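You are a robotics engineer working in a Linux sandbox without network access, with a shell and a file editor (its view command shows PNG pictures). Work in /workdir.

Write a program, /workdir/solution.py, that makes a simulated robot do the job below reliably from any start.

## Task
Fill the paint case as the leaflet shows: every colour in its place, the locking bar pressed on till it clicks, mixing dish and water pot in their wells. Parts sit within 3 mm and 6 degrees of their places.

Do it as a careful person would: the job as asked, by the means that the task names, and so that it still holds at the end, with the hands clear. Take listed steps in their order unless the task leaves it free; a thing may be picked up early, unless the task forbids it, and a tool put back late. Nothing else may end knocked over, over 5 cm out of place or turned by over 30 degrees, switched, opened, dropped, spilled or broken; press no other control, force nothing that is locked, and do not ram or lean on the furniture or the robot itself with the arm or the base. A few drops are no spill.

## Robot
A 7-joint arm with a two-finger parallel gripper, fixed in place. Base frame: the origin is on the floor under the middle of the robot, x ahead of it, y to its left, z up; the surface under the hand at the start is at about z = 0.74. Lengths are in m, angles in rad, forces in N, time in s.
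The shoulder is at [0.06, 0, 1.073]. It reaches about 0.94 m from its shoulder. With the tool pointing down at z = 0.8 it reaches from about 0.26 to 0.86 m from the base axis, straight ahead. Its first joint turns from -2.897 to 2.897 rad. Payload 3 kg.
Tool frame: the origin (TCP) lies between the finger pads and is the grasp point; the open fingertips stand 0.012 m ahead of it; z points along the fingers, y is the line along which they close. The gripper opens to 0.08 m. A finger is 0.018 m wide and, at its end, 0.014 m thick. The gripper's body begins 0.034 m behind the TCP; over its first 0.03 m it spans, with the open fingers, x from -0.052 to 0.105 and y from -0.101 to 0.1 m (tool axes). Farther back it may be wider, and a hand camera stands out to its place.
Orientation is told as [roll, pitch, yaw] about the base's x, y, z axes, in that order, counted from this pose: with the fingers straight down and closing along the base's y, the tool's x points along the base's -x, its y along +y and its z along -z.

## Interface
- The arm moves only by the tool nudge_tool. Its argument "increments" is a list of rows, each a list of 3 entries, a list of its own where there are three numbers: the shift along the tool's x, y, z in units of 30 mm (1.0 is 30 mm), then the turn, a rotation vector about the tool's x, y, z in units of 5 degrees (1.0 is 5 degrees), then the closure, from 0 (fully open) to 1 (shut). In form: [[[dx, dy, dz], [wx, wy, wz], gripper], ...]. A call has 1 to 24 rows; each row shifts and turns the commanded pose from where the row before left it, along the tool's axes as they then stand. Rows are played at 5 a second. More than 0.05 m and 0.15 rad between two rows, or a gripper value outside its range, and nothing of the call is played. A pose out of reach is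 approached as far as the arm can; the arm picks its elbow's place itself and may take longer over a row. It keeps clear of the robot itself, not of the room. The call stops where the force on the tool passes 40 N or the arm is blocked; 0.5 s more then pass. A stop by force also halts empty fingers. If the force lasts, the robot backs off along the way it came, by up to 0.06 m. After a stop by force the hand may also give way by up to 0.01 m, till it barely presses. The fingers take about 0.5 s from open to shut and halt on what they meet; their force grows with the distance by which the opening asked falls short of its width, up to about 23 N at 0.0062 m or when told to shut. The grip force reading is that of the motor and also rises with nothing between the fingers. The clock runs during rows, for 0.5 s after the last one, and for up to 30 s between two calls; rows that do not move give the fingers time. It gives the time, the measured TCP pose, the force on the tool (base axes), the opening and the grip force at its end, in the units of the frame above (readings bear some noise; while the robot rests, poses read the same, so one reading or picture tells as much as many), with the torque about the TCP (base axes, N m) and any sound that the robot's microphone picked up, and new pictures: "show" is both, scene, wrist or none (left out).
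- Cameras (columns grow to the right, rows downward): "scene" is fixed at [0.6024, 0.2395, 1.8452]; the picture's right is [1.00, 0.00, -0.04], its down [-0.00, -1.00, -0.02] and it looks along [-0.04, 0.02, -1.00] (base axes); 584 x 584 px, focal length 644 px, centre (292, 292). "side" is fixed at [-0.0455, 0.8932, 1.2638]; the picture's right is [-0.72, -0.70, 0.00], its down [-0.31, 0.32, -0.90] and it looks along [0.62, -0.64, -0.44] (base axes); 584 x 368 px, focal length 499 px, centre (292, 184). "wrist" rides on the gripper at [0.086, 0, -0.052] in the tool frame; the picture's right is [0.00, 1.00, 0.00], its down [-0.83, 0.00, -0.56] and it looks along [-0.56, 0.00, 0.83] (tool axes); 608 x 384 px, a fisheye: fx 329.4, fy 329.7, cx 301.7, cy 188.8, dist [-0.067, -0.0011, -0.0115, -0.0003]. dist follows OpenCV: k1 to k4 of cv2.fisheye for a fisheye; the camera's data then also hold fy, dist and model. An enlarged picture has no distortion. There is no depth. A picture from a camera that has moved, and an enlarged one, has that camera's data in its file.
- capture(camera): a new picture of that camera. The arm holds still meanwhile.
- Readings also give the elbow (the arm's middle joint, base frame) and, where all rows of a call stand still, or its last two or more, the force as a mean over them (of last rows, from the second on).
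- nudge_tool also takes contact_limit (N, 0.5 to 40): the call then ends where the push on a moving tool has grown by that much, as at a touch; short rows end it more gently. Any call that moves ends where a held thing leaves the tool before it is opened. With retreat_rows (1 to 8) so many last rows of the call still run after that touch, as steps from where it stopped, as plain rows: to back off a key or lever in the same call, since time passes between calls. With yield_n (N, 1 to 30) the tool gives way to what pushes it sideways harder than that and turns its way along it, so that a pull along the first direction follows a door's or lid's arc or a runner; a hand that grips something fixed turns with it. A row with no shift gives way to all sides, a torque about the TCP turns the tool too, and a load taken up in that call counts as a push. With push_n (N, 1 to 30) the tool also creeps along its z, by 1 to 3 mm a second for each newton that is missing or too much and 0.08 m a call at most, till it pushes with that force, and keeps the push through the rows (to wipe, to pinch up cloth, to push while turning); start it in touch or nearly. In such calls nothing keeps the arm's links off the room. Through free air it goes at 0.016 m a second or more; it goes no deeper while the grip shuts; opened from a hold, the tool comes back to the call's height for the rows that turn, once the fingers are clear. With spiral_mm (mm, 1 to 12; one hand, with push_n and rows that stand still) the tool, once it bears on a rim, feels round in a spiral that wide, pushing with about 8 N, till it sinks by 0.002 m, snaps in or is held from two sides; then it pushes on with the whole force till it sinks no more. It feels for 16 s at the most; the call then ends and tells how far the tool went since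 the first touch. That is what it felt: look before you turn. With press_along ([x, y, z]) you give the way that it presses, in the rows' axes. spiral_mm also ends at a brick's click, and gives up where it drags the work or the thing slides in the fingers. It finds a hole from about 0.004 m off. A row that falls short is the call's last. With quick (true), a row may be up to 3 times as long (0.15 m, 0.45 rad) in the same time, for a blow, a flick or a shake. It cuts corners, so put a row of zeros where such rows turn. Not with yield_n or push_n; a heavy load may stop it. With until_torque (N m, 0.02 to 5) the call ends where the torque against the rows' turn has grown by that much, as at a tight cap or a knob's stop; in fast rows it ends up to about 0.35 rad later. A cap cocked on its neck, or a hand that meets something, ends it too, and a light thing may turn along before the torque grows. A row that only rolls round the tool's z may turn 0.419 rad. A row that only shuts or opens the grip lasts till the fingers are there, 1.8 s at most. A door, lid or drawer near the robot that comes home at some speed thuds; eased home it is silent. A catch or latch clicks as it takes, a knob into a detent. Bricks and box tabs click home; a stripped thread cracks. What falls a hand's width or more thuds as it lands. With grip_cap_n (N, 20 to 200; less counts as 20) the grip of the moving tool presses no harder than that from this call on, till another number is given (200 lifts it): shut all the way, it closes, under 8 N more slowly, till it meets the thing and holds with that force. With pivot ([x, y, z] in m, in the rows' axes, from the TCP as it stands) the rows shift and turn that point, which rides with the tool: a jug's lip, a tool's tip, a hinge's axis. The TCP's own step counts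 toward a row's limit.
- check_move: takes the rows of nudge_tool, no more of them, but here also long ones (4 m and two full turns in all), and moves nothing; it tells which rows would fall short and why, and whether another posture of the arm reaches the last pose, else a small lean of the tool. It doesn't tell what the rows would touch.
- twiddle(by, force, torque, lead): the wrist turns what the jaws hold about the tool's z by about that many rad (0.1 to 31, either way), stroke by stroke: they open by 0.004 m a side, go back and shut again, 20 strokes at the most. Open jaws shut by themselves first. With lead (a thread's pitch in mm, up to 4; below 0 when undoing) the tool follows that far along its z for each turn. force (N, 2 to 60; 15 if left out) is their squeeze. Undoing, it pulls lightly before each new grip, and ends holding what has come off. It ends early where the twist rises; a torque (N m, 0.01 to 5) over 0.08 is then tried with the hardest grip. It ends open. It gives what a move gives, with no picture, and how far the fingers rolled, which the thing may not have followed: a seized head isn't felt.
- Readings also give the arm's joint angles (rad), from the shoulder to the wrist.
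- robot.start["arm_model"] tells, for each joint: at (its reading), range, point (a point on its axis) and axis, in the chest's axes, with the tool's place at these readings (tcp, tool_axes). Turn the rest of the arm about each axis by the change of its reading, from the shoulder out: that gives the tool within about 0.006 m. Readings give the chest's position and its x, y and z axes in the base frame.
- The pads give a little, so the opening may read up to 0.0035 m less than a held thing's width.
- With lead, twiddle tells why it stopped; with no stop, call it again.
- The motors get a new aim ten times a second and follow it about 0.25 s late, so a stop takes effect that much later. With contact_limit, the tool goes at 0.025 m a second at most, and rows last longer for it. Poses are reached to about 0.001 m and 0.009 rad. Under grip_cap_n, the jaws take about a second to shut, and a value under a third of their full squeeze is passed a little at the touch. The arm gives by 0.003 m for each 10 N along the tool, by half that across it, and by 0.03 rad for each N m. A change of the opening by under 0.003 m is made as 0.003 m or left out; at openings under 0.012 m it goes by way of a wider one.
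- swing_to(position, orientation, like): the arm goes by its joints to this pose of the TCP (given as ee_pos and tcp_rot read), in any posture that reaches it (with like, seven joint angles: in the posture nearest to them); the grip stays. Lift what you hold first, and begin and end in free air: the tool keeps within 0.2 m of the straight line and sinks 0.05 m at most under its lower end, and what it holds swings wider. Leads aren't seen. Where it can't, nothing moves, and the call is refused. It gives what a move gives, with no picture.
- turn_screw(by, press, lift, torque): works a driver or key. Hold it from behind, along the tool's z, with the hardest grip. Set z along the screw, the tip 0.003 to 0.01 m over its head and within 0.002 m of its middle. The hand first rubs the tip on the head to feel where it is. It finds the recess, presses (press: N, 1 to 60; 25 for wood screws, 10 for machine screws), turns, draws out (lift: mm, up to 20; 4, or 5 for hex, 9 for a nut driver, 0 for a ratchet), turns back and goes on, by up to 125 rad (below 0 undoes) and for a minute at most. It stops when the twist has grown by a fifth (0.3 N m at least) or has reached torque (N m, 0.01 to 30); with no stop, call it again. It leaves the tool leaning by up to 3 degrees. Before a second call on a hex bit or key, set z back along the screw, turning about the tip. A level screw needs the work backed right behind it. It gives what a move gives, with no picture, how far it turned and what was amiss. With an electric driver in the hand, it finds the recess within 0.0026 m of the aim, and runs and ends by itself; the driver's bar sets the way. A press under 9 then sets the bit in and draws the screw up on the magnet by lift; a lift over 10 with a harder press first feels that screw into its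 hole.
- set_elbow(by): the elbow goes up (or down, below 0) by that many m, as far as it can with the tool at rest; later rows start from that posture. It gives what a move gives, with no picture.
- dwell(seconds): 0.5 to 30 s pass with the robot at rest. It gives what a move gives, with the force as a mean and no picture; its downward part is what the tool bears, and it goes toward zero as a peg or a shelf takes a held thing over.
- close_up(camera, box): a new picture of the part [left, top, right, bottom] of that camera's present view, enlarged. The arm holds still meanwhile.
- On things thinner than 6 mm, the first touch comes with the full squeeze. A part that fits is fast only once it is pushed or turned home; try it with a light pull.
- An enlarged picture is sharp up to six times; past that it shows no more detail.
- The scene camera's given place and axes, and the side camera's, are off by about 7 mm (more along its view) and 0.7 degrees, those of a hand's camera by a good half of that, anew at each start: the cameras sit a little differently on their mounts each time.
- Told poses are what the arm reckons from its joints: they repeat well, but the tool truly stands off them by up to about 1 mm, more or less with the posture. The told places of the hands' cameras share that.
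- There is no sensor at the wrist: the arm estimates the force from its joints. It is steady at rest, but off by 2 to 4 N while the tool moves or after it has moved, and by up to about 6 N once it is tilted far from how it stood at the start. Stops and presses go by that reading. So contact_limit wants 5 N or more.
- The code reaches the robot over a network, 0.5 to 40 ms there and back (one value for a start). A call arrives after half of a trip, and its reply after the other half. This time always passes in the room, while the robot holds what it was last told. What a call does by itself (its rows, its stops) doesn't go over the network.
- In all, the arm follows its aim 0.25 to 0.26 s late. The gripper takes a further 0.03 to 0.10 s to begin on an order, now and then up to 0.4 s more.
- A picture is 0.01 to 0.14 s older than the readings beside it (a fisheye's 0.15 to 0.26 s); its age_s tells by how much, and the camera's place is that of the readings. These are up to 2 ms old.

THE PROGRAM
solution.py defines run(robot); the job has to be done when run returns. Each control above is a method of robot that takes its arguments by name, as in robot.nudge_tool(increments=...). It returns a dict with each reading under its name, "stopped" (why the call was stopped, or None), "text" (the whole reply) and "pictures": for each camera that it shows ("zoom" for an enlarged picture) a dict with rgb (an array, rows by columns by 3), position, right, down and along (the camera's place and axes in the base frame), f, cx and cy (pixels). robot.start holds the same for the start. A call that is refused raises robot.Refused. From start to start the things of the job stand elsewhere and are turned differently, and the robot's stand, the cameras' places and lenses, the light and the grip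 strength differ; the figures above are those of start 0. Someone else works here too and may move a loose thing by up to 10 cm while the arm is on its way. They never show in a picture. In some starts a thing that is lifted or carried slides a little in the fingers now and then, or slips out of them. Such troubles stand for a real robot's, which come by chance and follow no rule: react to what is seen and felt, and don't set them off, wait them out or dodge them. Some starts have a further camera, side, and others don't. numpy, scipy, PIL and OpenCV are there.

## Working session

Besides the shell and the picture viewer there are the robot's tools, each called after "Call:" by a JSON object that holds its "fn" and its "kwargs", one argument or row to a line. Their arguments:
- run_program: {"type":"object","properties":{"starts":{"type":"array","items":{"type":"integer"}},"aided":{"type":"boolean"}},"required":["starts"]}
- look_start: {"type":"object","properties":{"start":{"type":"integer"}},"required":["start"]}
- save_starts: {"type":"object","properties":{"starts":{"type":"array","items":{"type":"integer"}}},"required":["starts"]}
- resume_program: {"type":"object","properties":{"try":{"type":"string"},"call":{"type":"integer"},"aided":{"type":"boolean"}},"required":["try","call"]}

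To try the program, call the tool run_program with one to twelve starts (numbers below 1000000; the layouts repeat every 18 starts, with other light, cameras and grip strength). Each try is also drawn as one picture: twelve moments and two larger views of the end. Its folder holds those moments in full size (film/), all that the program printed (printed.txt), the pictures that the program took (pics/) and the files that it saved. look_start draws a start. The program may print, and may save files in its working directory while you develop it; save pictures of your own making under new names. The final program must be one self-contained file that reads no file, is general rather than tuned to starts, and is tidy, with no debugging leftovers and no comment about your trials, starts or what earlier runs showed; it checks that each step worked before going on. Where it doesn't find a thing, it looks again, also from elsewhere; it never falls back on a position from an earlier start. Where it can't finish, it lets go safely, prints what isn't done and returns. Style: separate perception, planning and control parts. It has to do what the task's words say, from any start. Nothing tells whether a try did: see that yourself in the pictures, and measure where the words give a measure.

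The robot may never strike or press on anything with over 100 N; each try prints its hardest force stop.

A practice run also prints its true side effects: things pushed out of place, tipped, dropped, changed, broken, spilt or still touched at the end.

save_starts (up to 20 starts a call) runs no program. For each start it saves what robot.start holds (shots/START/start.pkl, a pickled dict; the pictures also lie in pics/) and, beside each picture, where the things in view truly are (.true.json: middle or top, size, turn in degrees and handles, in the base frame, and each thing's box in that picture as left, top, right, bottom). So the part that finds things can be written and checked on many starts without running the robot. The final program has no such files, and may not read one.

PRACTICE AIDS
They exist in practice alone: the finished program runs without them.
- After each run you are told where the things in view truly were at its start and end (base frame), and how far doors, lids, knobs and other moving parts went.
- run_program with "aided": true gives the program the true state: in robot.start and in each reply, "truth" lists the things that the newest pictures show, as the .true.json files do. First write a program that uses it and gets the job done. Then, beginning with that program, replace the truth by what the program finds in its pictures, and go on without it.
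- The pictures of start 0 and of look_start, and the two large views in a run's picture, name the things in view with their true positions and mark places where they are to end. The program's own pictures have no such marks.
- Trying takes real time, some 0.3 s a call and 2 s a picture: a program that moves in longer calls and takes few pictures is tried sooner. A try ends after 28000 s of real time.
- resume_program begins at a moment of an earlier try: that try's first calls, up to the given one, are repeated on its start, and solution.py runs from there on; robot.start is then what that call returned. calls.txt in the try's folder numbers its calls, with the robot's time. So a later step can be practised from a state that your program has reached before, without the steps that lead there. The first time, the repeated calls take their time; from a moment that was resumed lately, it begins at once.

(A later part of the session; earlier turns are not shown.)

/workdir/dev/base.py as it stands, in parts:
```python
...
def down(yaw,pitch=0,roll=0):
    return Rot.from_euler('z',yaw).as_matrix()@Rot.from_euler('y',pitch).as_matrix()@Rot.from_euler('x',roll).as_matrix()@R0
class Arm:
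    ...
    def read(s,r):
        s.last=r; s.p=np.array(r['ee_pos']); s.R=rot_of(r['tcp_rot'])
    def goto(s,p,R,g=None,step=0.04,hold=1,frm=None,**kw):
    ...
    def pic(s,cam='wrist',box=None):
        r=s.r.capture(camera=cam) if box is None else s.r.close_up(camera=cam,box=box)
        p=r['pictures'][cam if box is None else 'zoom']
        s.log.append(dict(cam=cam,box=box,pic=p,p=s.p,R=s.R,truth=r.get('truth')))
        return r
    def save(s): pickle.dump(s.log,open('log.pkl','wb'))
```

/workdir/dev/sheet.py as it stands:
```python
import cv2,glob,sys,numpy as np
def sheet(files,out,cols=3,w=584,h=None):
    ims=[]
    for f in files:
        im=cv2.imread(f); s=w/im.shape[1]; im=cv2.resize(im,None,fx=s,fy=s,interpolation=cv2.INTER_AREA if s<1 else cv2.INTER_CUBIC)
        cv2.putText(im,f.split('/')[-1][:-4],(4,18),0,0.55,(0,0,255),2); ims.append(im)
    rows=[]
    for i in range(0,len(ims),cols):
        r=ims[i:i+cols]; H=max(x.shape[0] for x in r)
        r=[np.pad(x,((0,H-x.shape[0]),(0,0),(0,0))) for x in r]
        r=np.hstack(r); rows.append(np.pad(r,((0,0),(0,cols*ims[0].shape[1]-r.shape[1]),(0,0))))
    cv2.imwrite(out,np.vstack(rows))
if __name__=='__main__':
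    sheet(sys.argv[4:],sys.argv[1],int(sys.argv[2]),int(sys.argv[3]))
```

View /workdir/v/b.png

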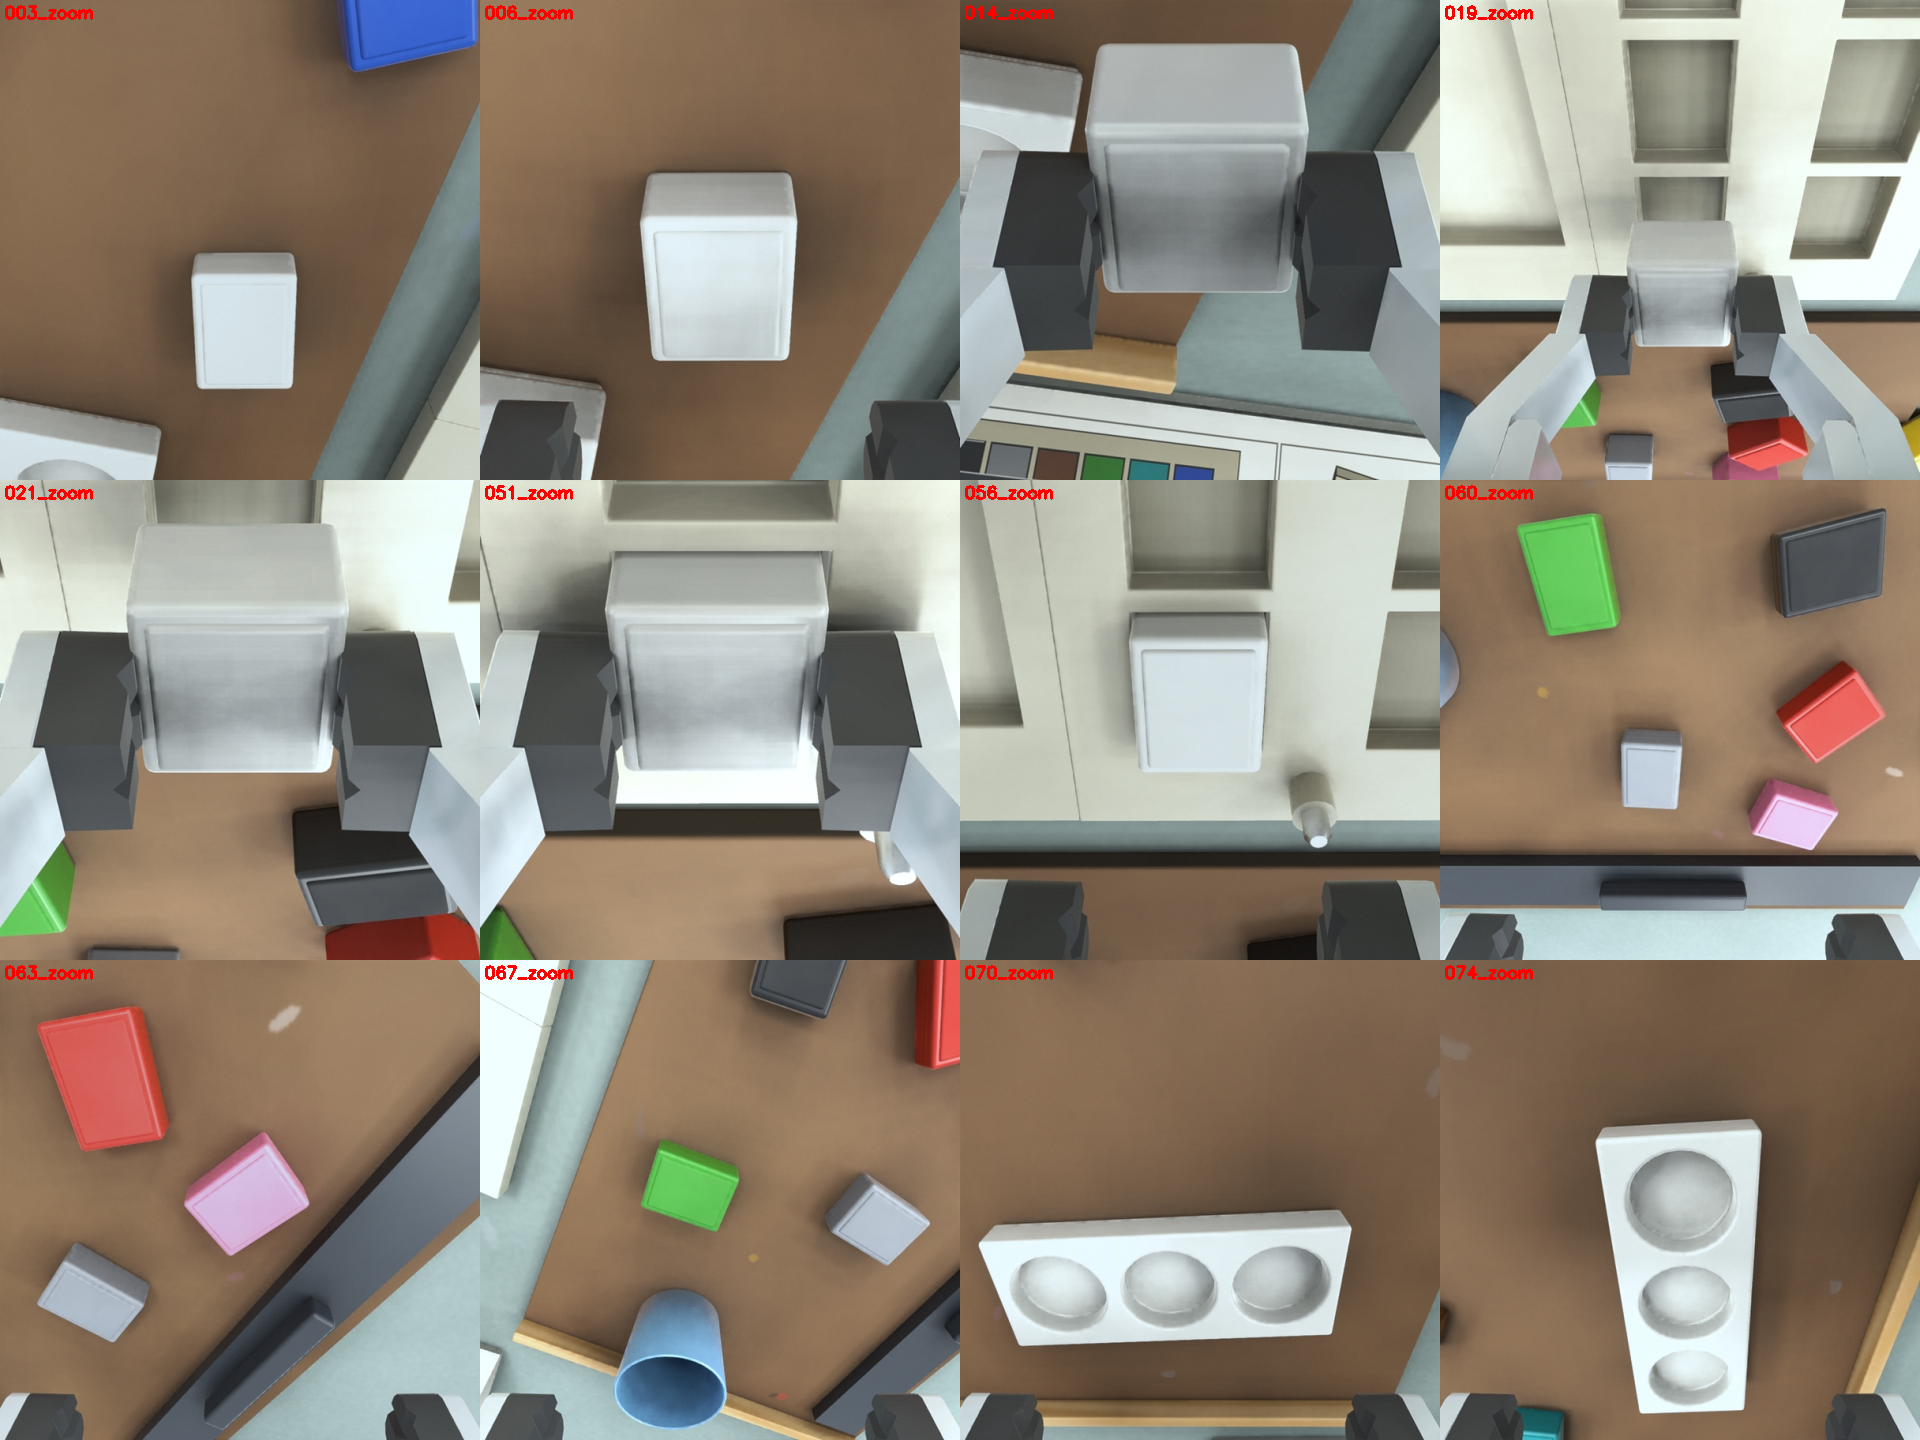

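```bash
cd /workdir; cat > dev/e3.py <<'E'
def run(robot):
    a=Arm(robot)
    T={t['name'].split()[0]:t for t in robot.start['truth']}
    cmd=[a.p,a.R]
    def go(p,R,g=None,**kw):
        p=np.array(p,float)
        r=a.goto(p,R,g,frm=tuple(cmd),**kw); cmd[:]=[p,R]
        for k in r:
            if 'sound' in k or 'heard' in k: print('   ',k,r[k])
        return r
    w=T['white']; c=np.array(w['centre']); R=down(np.radians((w['yaw']+90)%180-90))
    go([c[0],c[1],0.82],R,1-.042/.08)
    go([c[0],c[1],0.767],R,step=.01)
    go([c[0],c[1],0.767],R,1,hold=3)
    go([c[0],c[1],0.82],R)
    R=down(np.pi/2); t=np.array([.62-.011,.17+.1,0.779])
    go(t+[0,0,.03],R)
    a.pic(box=[222,224,382,384])
    for d in [(0,0),(1,0),(1.5,0),(2,0),(-1,0),(-1.5,0),(-2,0),(0,1),(0,1.5),(0,2),(0,-1),(0,-1.5),(0,-2)]:
        print('---',d)
        q=t+np.r_[d,0]*1e-3
        go(q,R,step=.005)
        go(q-[0,0,.009],R,step=.002)
        go(q,R,step=.005)
    q=t+[.002,.002,-.003]
    go(q,R)
    r=robot.nudge_tool(increments=[[[0,0,0],[0,0,0],1]]*3,push_n=6,spiral_mm=4); print(r['text']); a.read(r); cmd[:]=[a.p,a.R]
    go(a.p,R,1-.034/.08,hold=3)
    go(t+[0,0,.06],R)
    print([ (x['name'],x['centre'],x['yaw']) for x in a.pic()['truth'] if 'case' in x['name'] or 'white' in x['name']])
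    c=np.array(T['locking']['centre']); R=down(0)
    go([c[0],c[1],0.85],R,1-.04/.08); a.pic(); a.pic(box=[154,0,454,300])
    go([c[0],c[1],0.769],R,step=.01)
    go([c[0],c[1],0.769],R,1,hold=3)
    go([c[0],c[1],0.86],R); a.pic(); a.pic(box=[104,0,504,384]); a.pic('side')
    R=down(np.pi/2); t=np.array([.62-.036,.17,0.80])
    go(t+[0,0,.05],R); go(t,R,step=.01); a.pic(); a.pic(box=[104,0,504,384]); a.pic(box=[202,0,402,200]); a.pic('side')
    for z in np.arange(.794,.774,-.002):
        r=go([t[0],t[1],z],R,step=.002,hold=2)
        if r['wrist_force'][2]>30: break
    print(r['text'])
    a.pic(); a.pic(box=[104,0,504,384])
    go(cmd[0],R,.5,hold=3)
    go(t+[0,0,.06],R); a.pic(box=[104,0,504,384])
    a.save()
E
cat dev/base.py dev/e3.py > solution.py
```

```text
(no output)
```

Call:
{"fn": "run_program", "kwargs": {
  "starts": [16],
  "aided": true
}}

```text
start 16: the program ran to its end; ended at 103 s after 81 calls; force stops 0; side effects: none; picture: runs/005_start16/film.png
truly, at the start (base frame, m): paint case middle [0.62, 0.17, 0.755], turned -90.0 degrees; white paint pan middle [0.602, -0.025, 0.754], turned 160.0 degrees; yellow paint pan middle [0.508, 0.373, 0.754], turned -56.0 degrees; orange paint pan middle [0.498, -0.131, 0.754], turned 61.0 degrees; red paint pan middle [0.501, 0.434, 0.754], turned -113.0 degrees; pink paint pan middle [0.57, 0.438, 0.754], turned 127.0 degrees; purple paint pan middle [0.532, -0.202, 0.754], turned 40.0 degrees; blue paint pan middle [0.512, -0.037, 0.754], turned 26.0 degrees; teal paint pan middle [0.586, -0.164, 0.754], turned 3.0 degrees; green paint pan middle [0.665, 0.38, 0.754], turned -82.0 degrees; brown paint pan middle [0.576, -0.104, 0.754], turned 168.0 degrees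; grey paint pan middle [0.665, 0.46, 0.754], turned -96.0 degrees; black paint pan middle [0.595, 0.38, 0.754], turned -88.0 degrees; mixing dish middle [0.688, -0.12, 0.754], turned -86.0 degrees; water pot middle [0.74, 0.41, 0.771], turned -90.0 degrees; locking bar middle [0.63, 0.535, 0.757], turned 0.0 degrees
truly, at the end (base frame, m): paint case middle [0.62, 0.17, 0.755], turned -90.0 degrees; white paint pan middle [0.609, 0.271, 0.754], turned -90.0 degrees; yellow paint pan middle [0.508, 0.373, 0.754], turned -56.0 degrees; orange paint pan middle [0.498, -0.131, 0.754], turned 61.0 degrees; red paint pan middle [0.501, 0.434, 0.754], turned -113.0 degrees; pink paint pan middle [0.57, 0.438, 0.754], turned 127.0 degrees; purple paint pan middle [0.532, -0.202, 0.754], turned 40.0 degrees; blue paint pan middle [0.512, -0.037, 0.754], turned 26.0 degrees; teal paint pan middle [0.586, -0.164, 0.754], turned 3.0 degrees; green paint pan middle [0.665, 0.38, 0.754], turned -82.0 degrees; brown paint pan middle [0.576, -0.104, 0.754], turned 168.0 degrees; grey paint pan middle [0.665, 0.46, 0.754], turned -96.0 degrees; black paint pan middle [0.595, 0.38, 0.754], turned -88.0 degrees; mixing dish middle [0.688, -0.12, 0.754], turned -86.0 degrees; water pot middle [0.74, 0.41, 0.771], turned -90.0 degrees; locking bar middle [0.584, 0.17, 0.773], turned 90.0 degrees
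, -1.2] w 0.0401 0.0 None 75.7
goto [0.63  0.535 0.769] err mm [ 0.1 -0.3 -0.9] rot mrad [-5. -4. -2.] F [0.2, 1.3, -0.4] w 0.0116 27.0 None 77.2
goto [0.63  0.535 0.86 ] err mm [ 0.5  0.2 -0.2] rot mrad [-5. -2. -2.] F [-2.1, 2.2, -3.5] w 0.0116 27.0 None 78.5
goto [0.584 0.17  0.85 ] err mm [-0.3 -0.7 -0. ] rot mrad [ 2.  -0.  -6.8] F [-0.9, 0.3, -2.5] w 0.0116 27.1 None 81.7
goto [0.584 0.17  0.8  ] err mm [-0.2 -0.2  0.1] rot mrad [2.  0.  0.2] F [-0.1, 0.7, -0.7] w 0.0116 27.1 None 83.7
goto [0.584 0.17  0.794] err mm [ 0.3 -0.1  0.7] rot mrad [2.  0.  0.2] F [-1.4, 1.2, 0.0] w 0.0116 26.5 None 85.5
goto [0.584 0.17  0.792] err mm [ 0.1 -0.1  0.5] rot mrad [2.  0.  0.2] F [-0.4, 1.4, -0.1] w 0.0116 27.2 None 86.8
goto [0.584 0.17  0.79 ] err mm [0.1 0.3 0.7] rot mrad [4.  0.  2.2] F [0.2, 3.8, 0.5] w 0.0116 27.0 None 88.2
goto [0.584 0.17  0.788] err mm [0.4 0.8 1.6] rot mrad [4.  0.  2.2] F [-1.2, 5.0, 3.5] w 0.0116 27.3 None 89.5
goto [0.584 0.17  0.786] err mm [0.1 0.6 0.1] rot mrad [4.  0.  2.2] F [-0.2, 6.2, -0.2] w 0.0116 27.2 None 90.8
goto [0.584 0.17  0.784] err mm [0.3 0.7 1.6] rot mrad [ 4.  -1.   2.2] F [-2.7, 5.7, 2.3] w 0.0116 27.2 None 92.1
goto [0.584 0.17  0.782] err mm [0.3 0.6 3.6] rot mrad [ 4.  -1.   2.2] F [-2.1, 5.8, 6.2] w 0.0116 26.2 None 93.5
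goto [0.584 0.17  0.78 ] err mm [0.7 0.4 5.5] rot mrad [ 4.  -1.   0.2] F [-3.2, 6.1, 10.7] w 0.0116 27.0 None 94.8
goto [0.584 0.17  0.778] err mm [0.9 0.5 7.4] rot mrad [ 4.  -1.   0.2] F [-4.9, 5.4, 15.5] w 0.0116 27.0 None 96.1
goto [0.584 0.17  0.776] err mm [0.2 1.  8.6] rot mrad [ 3.  -3.   0.2] F [-7.9, 5.4, 18.3] w 0.0116 27.3 None 97.4
    heard snap
goto [0.584 0.17  0.774] err mm [ 0.3  1.  10.6] rot mrad [ 3.  -3.   0.2] F [-11.2, 3.5, 23.3] w 0.0116 27.6 None 98.8
clock: 98.8
ee_pos: [0.5843, 0.171, 0.7846]
tcp_rot: [-0.003, -0.003, 1.571]
wrist_force: [-11.2, 3.5, 23.3]
mean force: [-11.31, 3.64, 23.4]
moment: [-0.34, 0.12, -0.03]
gripper_width: 0.0116
gripper_force: 27.6
joint angles: [-0.019, 0.55, 0.3, 2.182, -0.356, 0.454, -1.009]
elbow: [0.2929, 0.0199, 1.3009]
joints allow a turn about the tool's z of: [4.014, -3.142]
chest position: [-0.0008, -0.0, 1.0731]
chest axes: [[1.0, 0.0, 0.0007], [0.0, 1.0, 0.0001], [-0.0007, -0.0001, 1.0]]
goto [0.584 0.17  0.774] err mm [-0.1  0.7 10.6] rot mrad [ 1.  -2.   0.2] F [-1.7, 2.5, 0.0] w 0.0394 0.1 None 101.2
goto [0.584 0.17  0.86 ] err mm [-0.4 -0.2  0.5] rot mrad [ 3.  -2.   0.2] F [-1.1, 1.4, -0.8] w 0.0394 0.1 None 102.5
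```

```bash
cd /workdir; sed -n 1,82p runs/005_start16/printed.txt | cut -c1-200; python3 dev/sheet.py v/b.png 4 480 $(ls runs/005_start16/pics/*.png | tail -n +4)
```

```text
goto [ 0.602 -0.025  0.82 ] err mm [-0.7  0.2 -0.1] rot mrad [ 0.9 -0.3  2.1] F [-1.1, 0.6, 0.0] w 0.0422 0.1 None 2.3
goto [ 0.602 -0.025  0.767] err mm [-0.3  0.2  0.1] rot mrad [ 0.3 -2.2  2.1] F [-1.4, 1.4, 0.3] w 0.0422 0.1 None 4.2
goto [ 0.602 -0.025  0.767] err mm [-0.3  0.2  0.1] rot mrad [ 0.3 -2.2  2.1] F [-1.4, 1.4, 0.4] w 0.0252 26.7 None 5.7
goto [ 0.602 -0.025  0.82 ] err mm [-0.1  0.1 -0.1] rot mrad [ 0.9 -0.3  2.1] F [-0.6, 1.2, -2.1] w 0.0252 26.7 None 6.9
goto [0.609 0.27  0.809] err mm [-0.4  0.2 -0.2] rot mrad [ 4.  -2.  -1.8] F [-2.4, 1.0, -1.9] w 0.0252 27.3 None 10.4
--- (0, 0)
goto [0.609 0.27  0.779] err mm [-0.7 -0.1 -1. ] rot mrad [ 2.  -2.  -3.8] F [-2.5, 1.2, 0.7] w 0.0252 27.1 None 12.5
goto [0.609 0.27  0.77 ] err mm [-0.3  0.1 -0.3] rot mrad [ 3.  -2.  -3.8] F [-0.3, 2.3, 0.5] w 0.0252 27.4 None 14.3
goto [0.609 0.27  0.779] err mm [-0.5 -0.2 -0.6] rot mrad [ 2.  -2.  -3.8] F [-2.4, 2.6, -1.1] w 0.0252 26.8 None 15.4
--- (1, 0)
goto [0.61  0.27  0.779] err mm [-0.3 -0.1 -0.8] rot mrad [ 2.  -2.  -3.8] F [-2.9, 2.0, -1.4] w 0.0252 26.6 None 16.3
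goto [0.61 0.27 0.77] err mm [-0.6  0.3  2.8] rot mrad [ 5.  -2.  -1.8] F [-4.8, 0.7, 6.5] w 0.0252 27.2 None 18.0
goto [0.61  0.27  0.779] err mm [-0.7  0.2 -0.5] rot mrad [ 2.  -2.  -3.8] F [-2.9, 1.1, -1.9] w 0.0252 27.1 None 19.2
--- (1.5, 0)
goto [0.6105 0.27   0.779 ] err mm [-0.3  0.4 -0.3] rot mrad [ 2.  -2.  -3.8] F [-2.3, 1.2, -1.6] w 0.0252 27.6 None 20.1
goto [0.6105 0.27   0.77  ] err mm [-1.   0.2  2.8] rot mrad [ 3.  -2.  -1.8] F [-5.1, 1.6, 6.8] w 0.0252 26.6 None 21.8
goto [0.6105 0.27   0.779 ] err mm [-0.2  0.3 -0.4] rot mrad [ 2.  -2.  -3.8] F [-1.3, 2.4, -0.5] w 0.0252 27.0 None 22.9
--- (2, 0)
goto [0.611 0.27  0.779] err mm [-0.7  0.4 -0.3] rot mrad [ 2.  -2.  -3.8] F [-1.2, 2.4, -0.5] w 0.0252 27.2 None 23.9
goto [0.611 0.27  0.77 ] err mm [-1.2  0.6  3.3] rot mrad [ 4.  -4.  -1.8] F [-5.6, 2.1, 10.1] w 0.0252 27.4 None 25.6
goto [0.611 0.27  0.779] err mm [ 0.   0.  -0.4] rot mrad [ 2.  -0.  -3.8] F [-1.0, -0.2, -1.4] w 0.0252 26.9 None 26.7
--- (-1, 0)
goto [0.608 0.27  0.779] err mm [-0.8  0.  -0.6] rot mrad [ 4.  -2.  -3.8] F [-0.6, 1.4, -1.3] w 0.0252 26.7 None 27.6
goto [0.608 0.27  0.77 ] err mm [ 0.3 -0.3  0.1] rot mrad [ 4.  -4.  -1.8] F [1.1, 3.4, 0.3] w 0.0252 27.0 None 29.3
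goto [0.608 0.27  0.779] err mm [-0.6 -0.6 -0.8] rot mrad [ 2.  -0.  -3.8] F [-1.7, 1.9, -1.2] w 0.0252 27.0 None 30.5
--- (-1.5, 0)
goto [0.6075 0.27   0.779 ] err mm [ 0.  -0.5 -0.7] rot mrad [ 3.  -2.  -3.8] F [-1.6, 1.9, -1.2] w 0.0252 27.1 None 31.4
goto [0.6075 0.27   0.77  ] err mm [ 0.2 -0.3  0.2] rot mrad [ 3.  -4.  -1.8] F [2.6, 0.7, 1.1] w 0.0252 27.5 None 33.1
goto [0.6075 0.27   0.779 ] err mm [-0.9 -0.4 -0.6] rot mrad [ 2.  -0.  -3.8] F [-1.2, 0.7, -2.8] w 0.0252 26.5 None 34.2
--- (-2, 0)
goto [0.607 0.27  0.779] err mm [-0.3 -0.3 -0.5] rot mrad [ 2.  -2.  -3.8] F [-1.2, 0.6, -2.7] w 0.0252 27.2 None 35.2
goto [0.607 0.27  0.77 ] err mm [ 0.1 -0.5  0.2] rot mrad [ 4.  -3.  -1.8] F [2.4, 1.5, 1.2] w 0.0252 27.0 None 36.9
goto [0.607 0.27  0.779] err mm [-0.2 -0.3 -0.3] rot mrad [ 2.  -0.  -3.8] F [-1.7, 1.8, -1.5] w 0.0252 26.8 None 38.0
--- (0, 1)
goto [0.609 0.271 0.779] err mm [-0.8  0.4 -0.6] rot mrad [ 2.  -2.  -3.8] F [-2.6, 2.4, -0.6] w 0.0252 27.0 None 38.9
goto [0.609 0.271 0.77 ] err mm [-0.1  0.   3.5] rot mrad [ 5.  -2.   0.2] F [-6.3, -1.2, 9.5] w 0.0252 26.6 None 40.6
goto [0.609 0.271 0.779] err mm [ 0.  -0.4 -0.6] rot mrad [ 2.  -0.  -3.8] F [-1.3, 0.3, 0.7] w 0.0252 27.0 None 41.8
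--- (0, 1.5)
goto [0.609  0.2715 0.779 ] err mm [ 0.1 -0.8 -0.4] rot mrad [ 2.  -2.  -3.8] F [-1.3, 0.3, 0.7] w 0.0252 27.2 None 42.7
goto [0.609  0.2715 0.77  ] err mm [-0.1 -0.5  3.8] rot mrad [ 5.  -2.   0.2] F [-4.4, -2.8, 8.5] w 0.0252 26.9 None 44.4
goto [0.609  0.2715 0.779 ] err mm [-0.7  0.4 -0.3] rot mrad [ 2.  -0.  -3.8] F [0.1, 0.0, -1.6] w 0.0252 27.1 None 45.5
--- (0, 2)
goto [0.609 0.272 0.779] err mm [-0.6  0.  -0.2] rot mrad [ 2.  -2.  -3.8] F [0.2, -0.1, -1.6] w 0.0252 27.0 None 46.5
goto [0.609 0.272 0.77 ] err mm [0.8 0.8 3.9] rot mrad [ 3.  -5.  -3.8] F [-3.3, -0.6, 10.4] w 0.0252 27.1 None 48.2
goto [0.609 0.272 0.779] err mm [-0.5 -0.3 -0.5] rot mrad [ 2.  -0.  -3.8] F [-1.6, 1.5, 0.4] w 0.0252 27.7 None 49.3
--- (0, -1)
goto [0.609 0.269 0.779] err mm [-1.  -0.4 -0.5] rot mrad [ 3.  -2.  -3.8] F [-0.9, 1.6, -0.5] w 0.0252 26.9 None 50.2
goto [0.609 0.269 0.77 ] err mm [-1.3  0.  -0.6] rot mrad [ 2.  -0.  -1.8] F [-2.0, 1.6, -1.5] w 0.0252 26.6 None 52.0
goto [0.609 0.269 0.779] err mm [-0.2  0.2 -0.3] rot mrad [ 2.  -2.  -3.8] F [-0.9, 1.1, -0.5] w 0.0252 27.2 None 53.1
--- (0, -1.5)
goto [0.609  0.2685 0.779 ] err mm [ 0.  -0.3 -0.3] rot mrad [ 4.  -2.  -3.8] F [-0.6, 1.6, -0.6] w 0.0252 26.9 None 54.0
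goto [0.609  0.2685 0.77  ] err mm [-0.8  0.7 -0.5] rot mrad [ 3.  -0.  -1.8] F [-2.2, 2.3, 1.2] w 0.0252 27.3 None 55.7
goto [0.609  0.2685 0.779 ] err mm [-0.2 -0.1 -0.3] rot mrad [ 2.  -2.  -3.8] F [-0.8, 1.3, -1.1] w 0.0252 27.5 None 56.9
--- (0, -2)
goto [0.609 0.268 0.779] err mm [-0.3  0.5 -0.3] rot mrad [ 2.  -2.  -3.8] F [-0.8, 1.4, -1.1] w 0.0252 27.8 None 57.8
goto [0.609 0.268 0.77 ] err mm [-0.6  1.1 -0.4] rot mrad [ 5.  -2.  -1.8] F [-0.9, 4.3, 0.8] w 0.0252 27.1 None 59.5
goto [0.609 0.268 0.779] err mm [-0.8  0.1 -0.4] rot mrad [ 1.  -2.  -3.8] F [-1.1, 2.2, -0.8] w 0.0252 27.0 None 60.6
goto [0.611 0.272 0.776] err mm [-0.4 -0.1 -0.6] rot mrad [ 3.  -2.  -3.8] F [-1.6, 1.0, -1.4] w 0.0252 26.5 None 61.5
clock: 67.5
ee_pos: [0.6097, 0.2712, 0.7671]
tcp_rot: [0.002, 0.0, 1.58]
wrist_force: [-2.7, 2.8, 1.2]
mean force: [-2.42, 0.07, 4.45]
moment: [-0.38, -0.21, -0.07]
gripper_width: 0.0252
gripper_force: 26.9
joint angles: [0.108, 0.724, 0.342, 1.925, -0.426, 0.567, -0.843]
elbow: [0.3231, 0.0569, 1.2581]
joints allow a turn about the tool's z of: [3.84, -3.142]
the tool went since the first touch: [-0.0016, -0.0011, -0.007]
chest position: [-0.0001, 0.0, 1.073]
chest axes: [[1.0, 0.0, 0.0], [0.0, 1.0, 0.0], [0.0, 0.0, 1.0]]
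stopped in row 3: it sank and bears again, or is held from two sides; the commanded pose is now the measured one
goto [0.6097 0.2712 0.7671] err mm [ 0.   0.  -0.1] rot mrad [-0.   2.   0.2] F [-1.5, 2.6, 0.0] w 0.034 0.1 None 68.8
goto [0.609 0.27  0.839] err mm [-0.3 -0.4 -0.5] rot mrad [-0.   2.   0.2] F [-0.5, 1.0, -0.5] w 0.034 0.1 None 69.9
[('paint case', [0.62, 0.171, 0.755], -90.0), ('white paint pan', [0.61, 0.271, 0.754], -90.0)]
goto [0.63  0.535 0.85 ] err mm [ 0.1  0.4 -0.5] rot mrad [-5. -2. -3.] F [-0.9, 0.3, -0.4] w 0.0401 0.0 None 73.1
goto [0.63  0.535 0.769] err mm [ 0.  -0.3 -1. ] rot mrad [-5. -2. -2.] F [0.0, 1.2, -1.2] w 0.0401 0.0 None 75.7
goto [0.63  0.535 0.769] err mm [ 0.1 -0.3 -0.9] rot mrad [-5. -4. -2.] F [0.2, 1.3, -0.4] w 0.0116 27.0 None 77.2
goto [0.63  0.535 0.86 ] err mm [ 0.5  0.2 -0.2] rot mrad [-5. -2. -2.] F [-2.1, 2.2, -3.5] w 0.0116 27.0 None 78.5
goto [0.584 0.17  0.85 ] err mm [-0.3 -0.7 -0. ] rot mrad [ 2.  -0.  -6.8] F [-0.9, 0.3, -2.5] w 0.0116 27.1 None 81.7
goto [0.584 0.17  0.8  ] err mm [-0.2 -0.2  0.1] rot mrad [2.  0.  0.2] F [-0.1, 0.7, -0.7] w 0.0116 27.1 None 83.7
```

View /workdir/v/b.png

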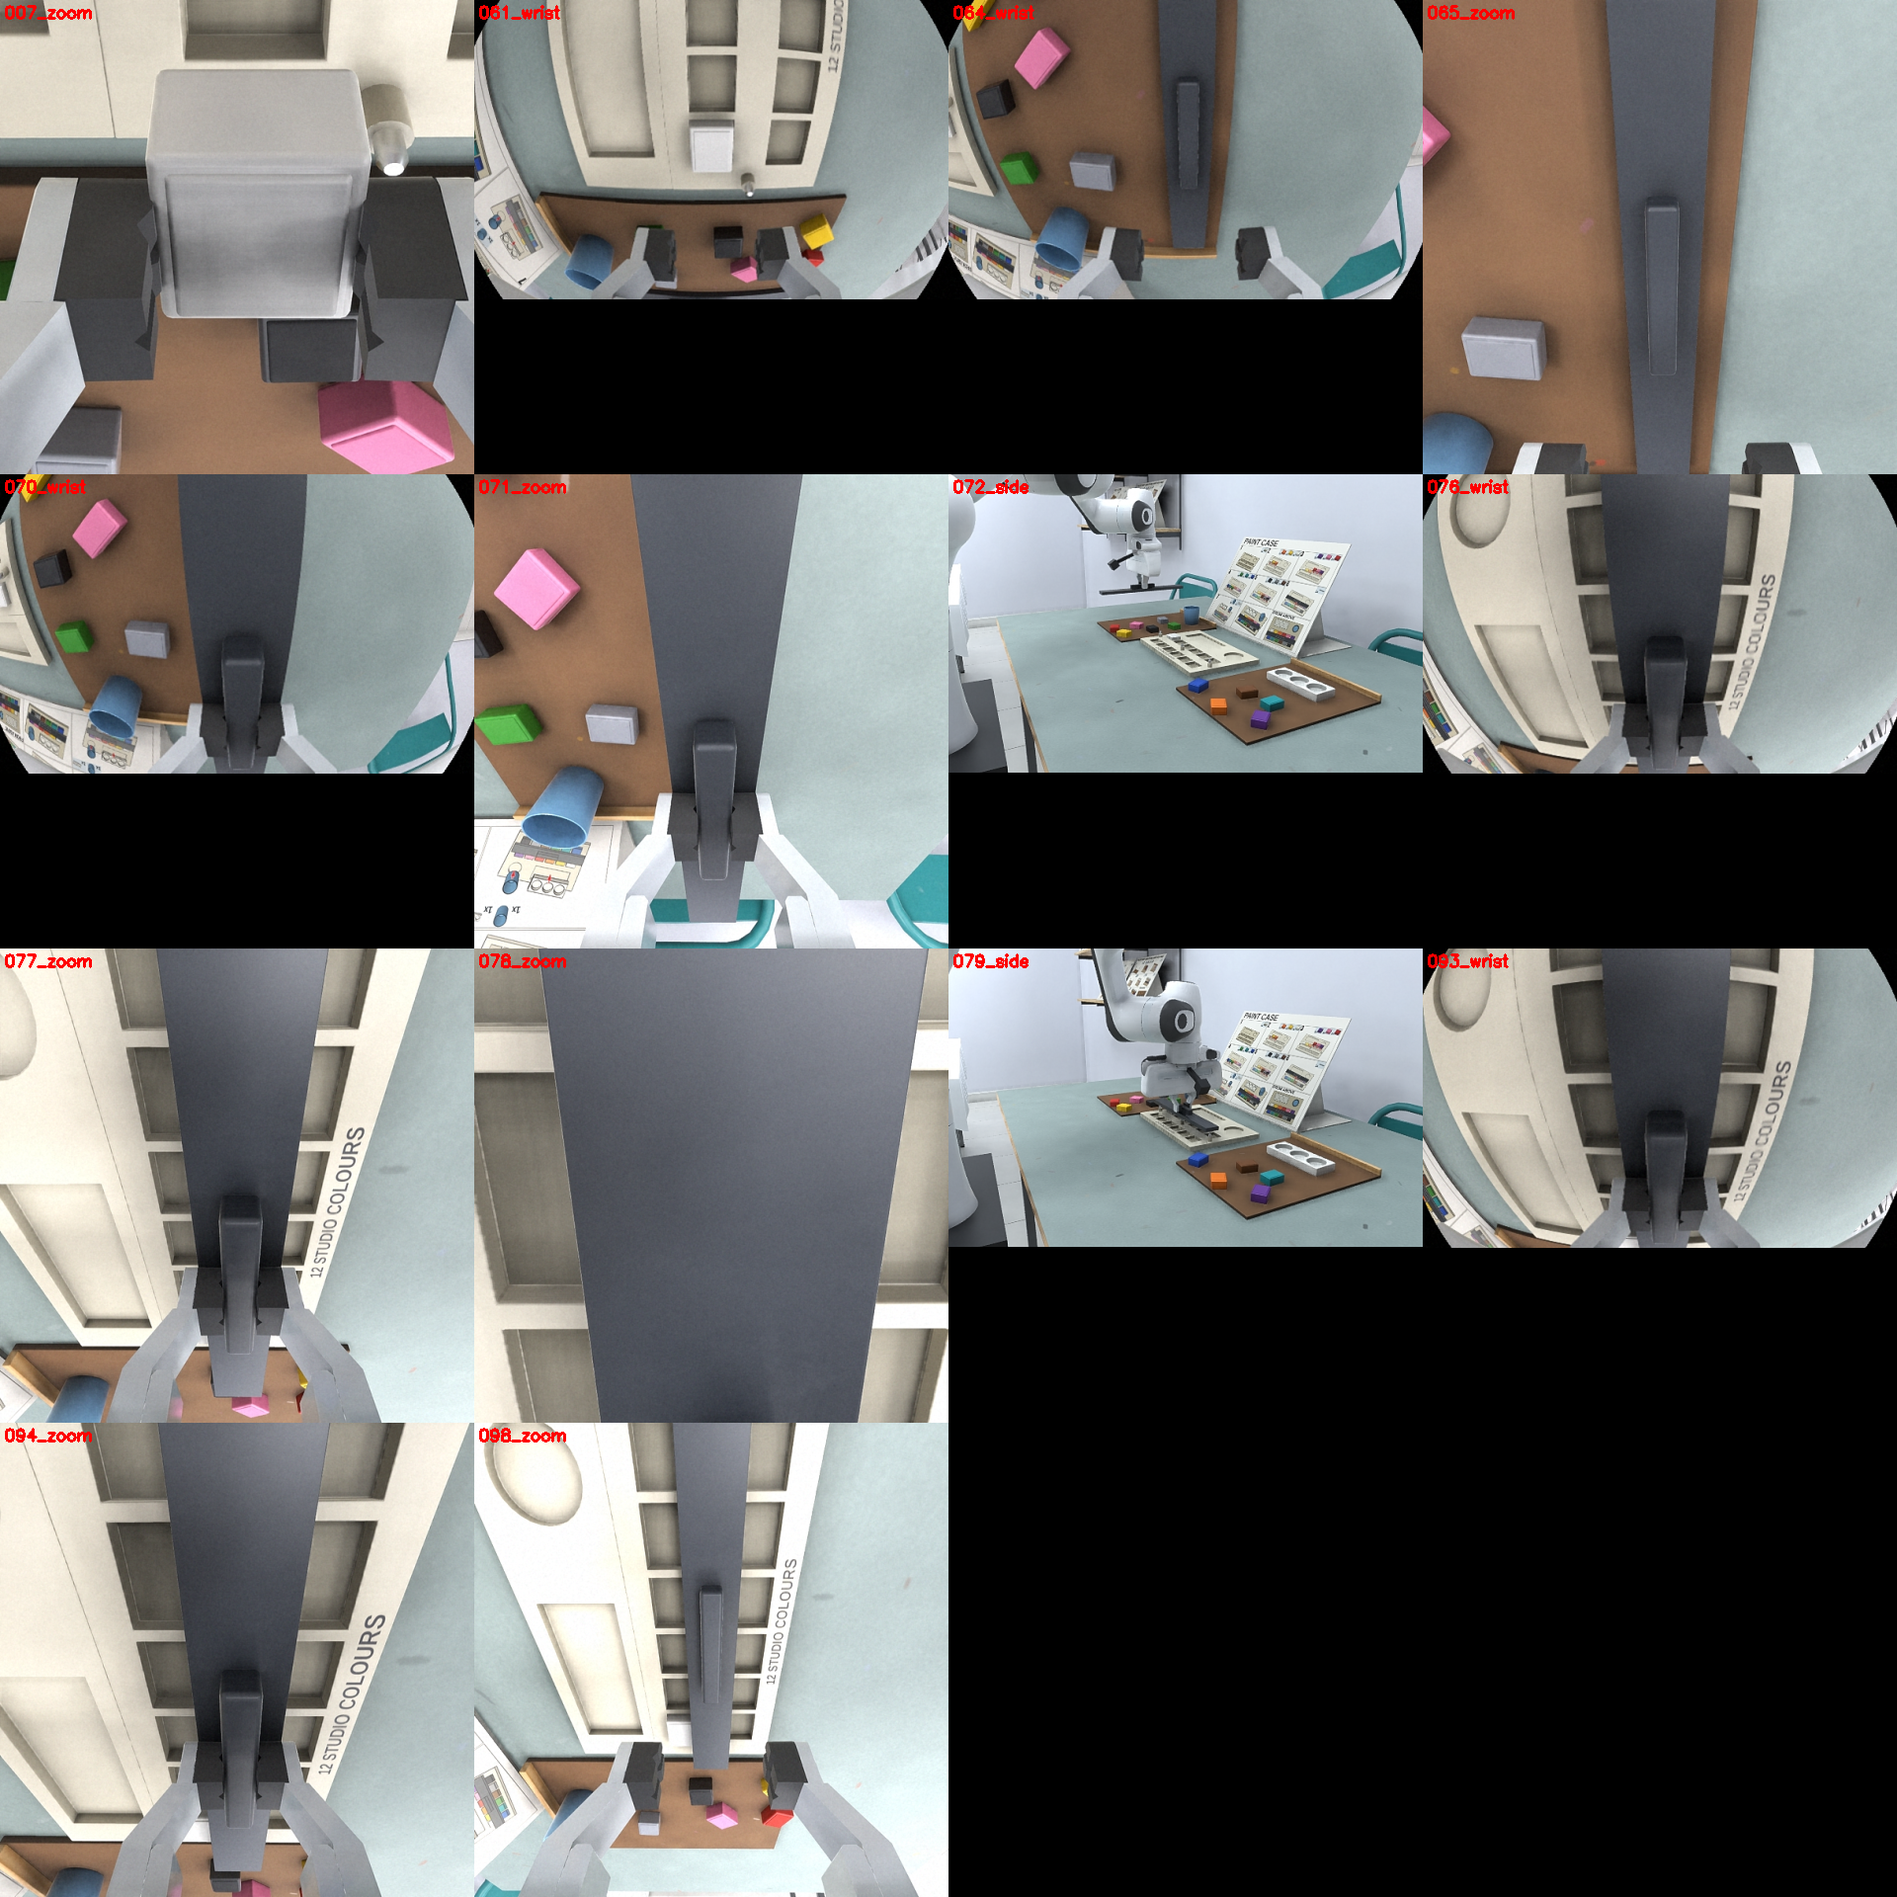

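```bash
cd /workdir; cat > dev/collect.py <<'E'
import numpy as np, pickle
from scipy.spatial.transform import Rotation as Rot
R0=np.diag([-1.,1,-1])
def rot_of(rpy): return Rot.from_euler('xyz',rpy).as_matrix()@R0
def wrap(a): return (a+np.pi)%(2*np.pi)-np.pi
def unw(p,yaw):
    az=np.arctan2(p[1],p[0]-.06); return az+.785+wrap(yaw-az-.785)
def proj(p,X):
    R=np.array([p['right'],p['down'],p['along']]).T; q=(np.atleast_2d(X)-p['position'])@R
    return np.c_[p['f']*q[:,0]/q[:,2]+p['cx'],p['f']*q[:,1]/q[:,2]+p['cy']]
def run(robot):
    st=dict(p=np.array(robot.start['ee_pos']),a=np.array(robot.start['tcp_rot']),r=robot.start); log=[]
    def go(p,yaw,lean=0,g=.45):
        p=np.array(p,float); a=np.array([0,lean,unw(p,yaw)])
        n=int(max(1,np.ceil(np.linalg.norm(p-st['p'])/.045),np.ceil(np.linalg.norm(a-st['a'])/.14)))
        rows=[]
        for i in range(n):
            A=rot_of(st['a']+(a-st['a'])*i/n); B=rot_of(st['a']+(a-st['a'])*(i+1)/n)
            rows.append([list(A.T@(p-st['p'])/n/.03),list(Rot.from_matrix(A.T@B).as_rotvec()/np.radians(5)),g])
        rows+=[[[0,0,0],[0,0,0],g]]
        for i in range(0,len(rows),24):
            r=robot.nudge_tool(increments=rows[i:i+24])
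            if r['stopped']: print(r['text'])
        e=np.array(r['ee_pos'])-p; er=Rot.from_matrix(rot_of(r['tcp_rot'])@rot_of(a).T).as_rotvec()
        R=rot_of(a); d=p-.2069*R[:,2]-[.06,0,1.073]; h=d@R[:,2]; wd=np.hypot(np.sqrt(d@d-h*h)-.088,h)
        print(p.round(3),a.round(2),'wd %.3f'%wd,(e*1e3).round(1),(er*1e3).round(0),r['joint angles'],r['clock'])
        st.update(p=p,a=a,r=r)
        if np.linalg.norm(e)>.005 or np.linalg.norm(er)>.03: st.update(p=np.array(r['ee_pos']),a=np.r_[r['tcp_rot'][:2],unw(p,r['tcp_rot'][2])])
    def pic(tag,cam,box=None):
        r=robot.capture(camera=cam) if box is None else robot.close_up(camera=cam,box=[int(b) for b in box])
        p=r['pictures'][cam if box is None else 'zoom']
        log.append(dict(tag=tag,cam=cam,box=box,pic=p,ee=st['r']['ee_pos'],rot=st['r']['tcp_rot'],w=st['r']['gripper_width'],truth=r.get('truth')))
        return r,p
    go([.33,-.15,1.05],0)
    r,S=pic('full','scene')
    T={t['name'].split()[0]:t for t in r['truth']}
    c=np.array(T['paint']['centre']); yaw=np.radians(T['paint']['yaw']); U=np.array([np.cos(yaw),np.sin(yaw),0]); V=np.array([-U[1],U[0],0])
    for u in(-.29,0,.29):
        q=proj(S,np.array([c+U*(u+a)+V*(b+.01) for a in(-.15,.15) for b in(-.18,.18)]))
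        pic('survey','scene',np.clip(np.r_[q.min(0),q.max(0)],0,584))
    z=np.array([0,0,1.])
    for u,v,h,dy,lean in[(0,-.01,.16,np.pi/2,0),(.06,-.02,.10,0,0),(-.06,-.02,.10,np.pi,0),(0,-.06,.12,1.5*np.pi-.2,.45),(0,-.06,.08,np.pi/2,.4)]:
        go(c+U*u+V*v+z*h,yaw+dy,lean); pic('calib','wrist',[124,9,484,369])
    names=[n for n,t in T.items() if t['tilt']>3]+['brown','black','grey','white','locking','mixing','water']
    rng=np.random.default_rng(int(S['f']*10)); names+=list(rng.choice(['yellow','orange','red','pink','purple','blue','teal','green'],2,replace=False))
    go(st['p']+[0,0,.04],st['a'][2],st['a'][1])
    for n in dict.fromkeys(names):
        t=T[n]; p=np.array(t['centre']); az=np.arctan2(p[1],p[0]-.06); d=np.hypot(p[0]-.06,p[1]); y=np.radians(t['yaw']); lean=0
        if d>.775:
            y=min([y+k*np.pi/2 for k in range(4)],key=lambda y:abs(wrap(y-az-2.6))) if n not in('locking','mixing') else min([y,y+np.pi],key=lambda y:abs(wrap(y-az-2.6)))
            if n=='water': y=az+np.pi
            lean=.55
        else: y=min([y,y+np.pi],key=lambda y:abs(wrap(y-az-.5)))
        go([p[0],p[1],.885 if n=='water' else .865],y,lean); pic('look '+n,'wrist',[124,0,484,360])
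    pickle.dump(log,open('log.pkl','wb'))
E
cp dev/collect.py solution.py
```

```text
(no output)
```

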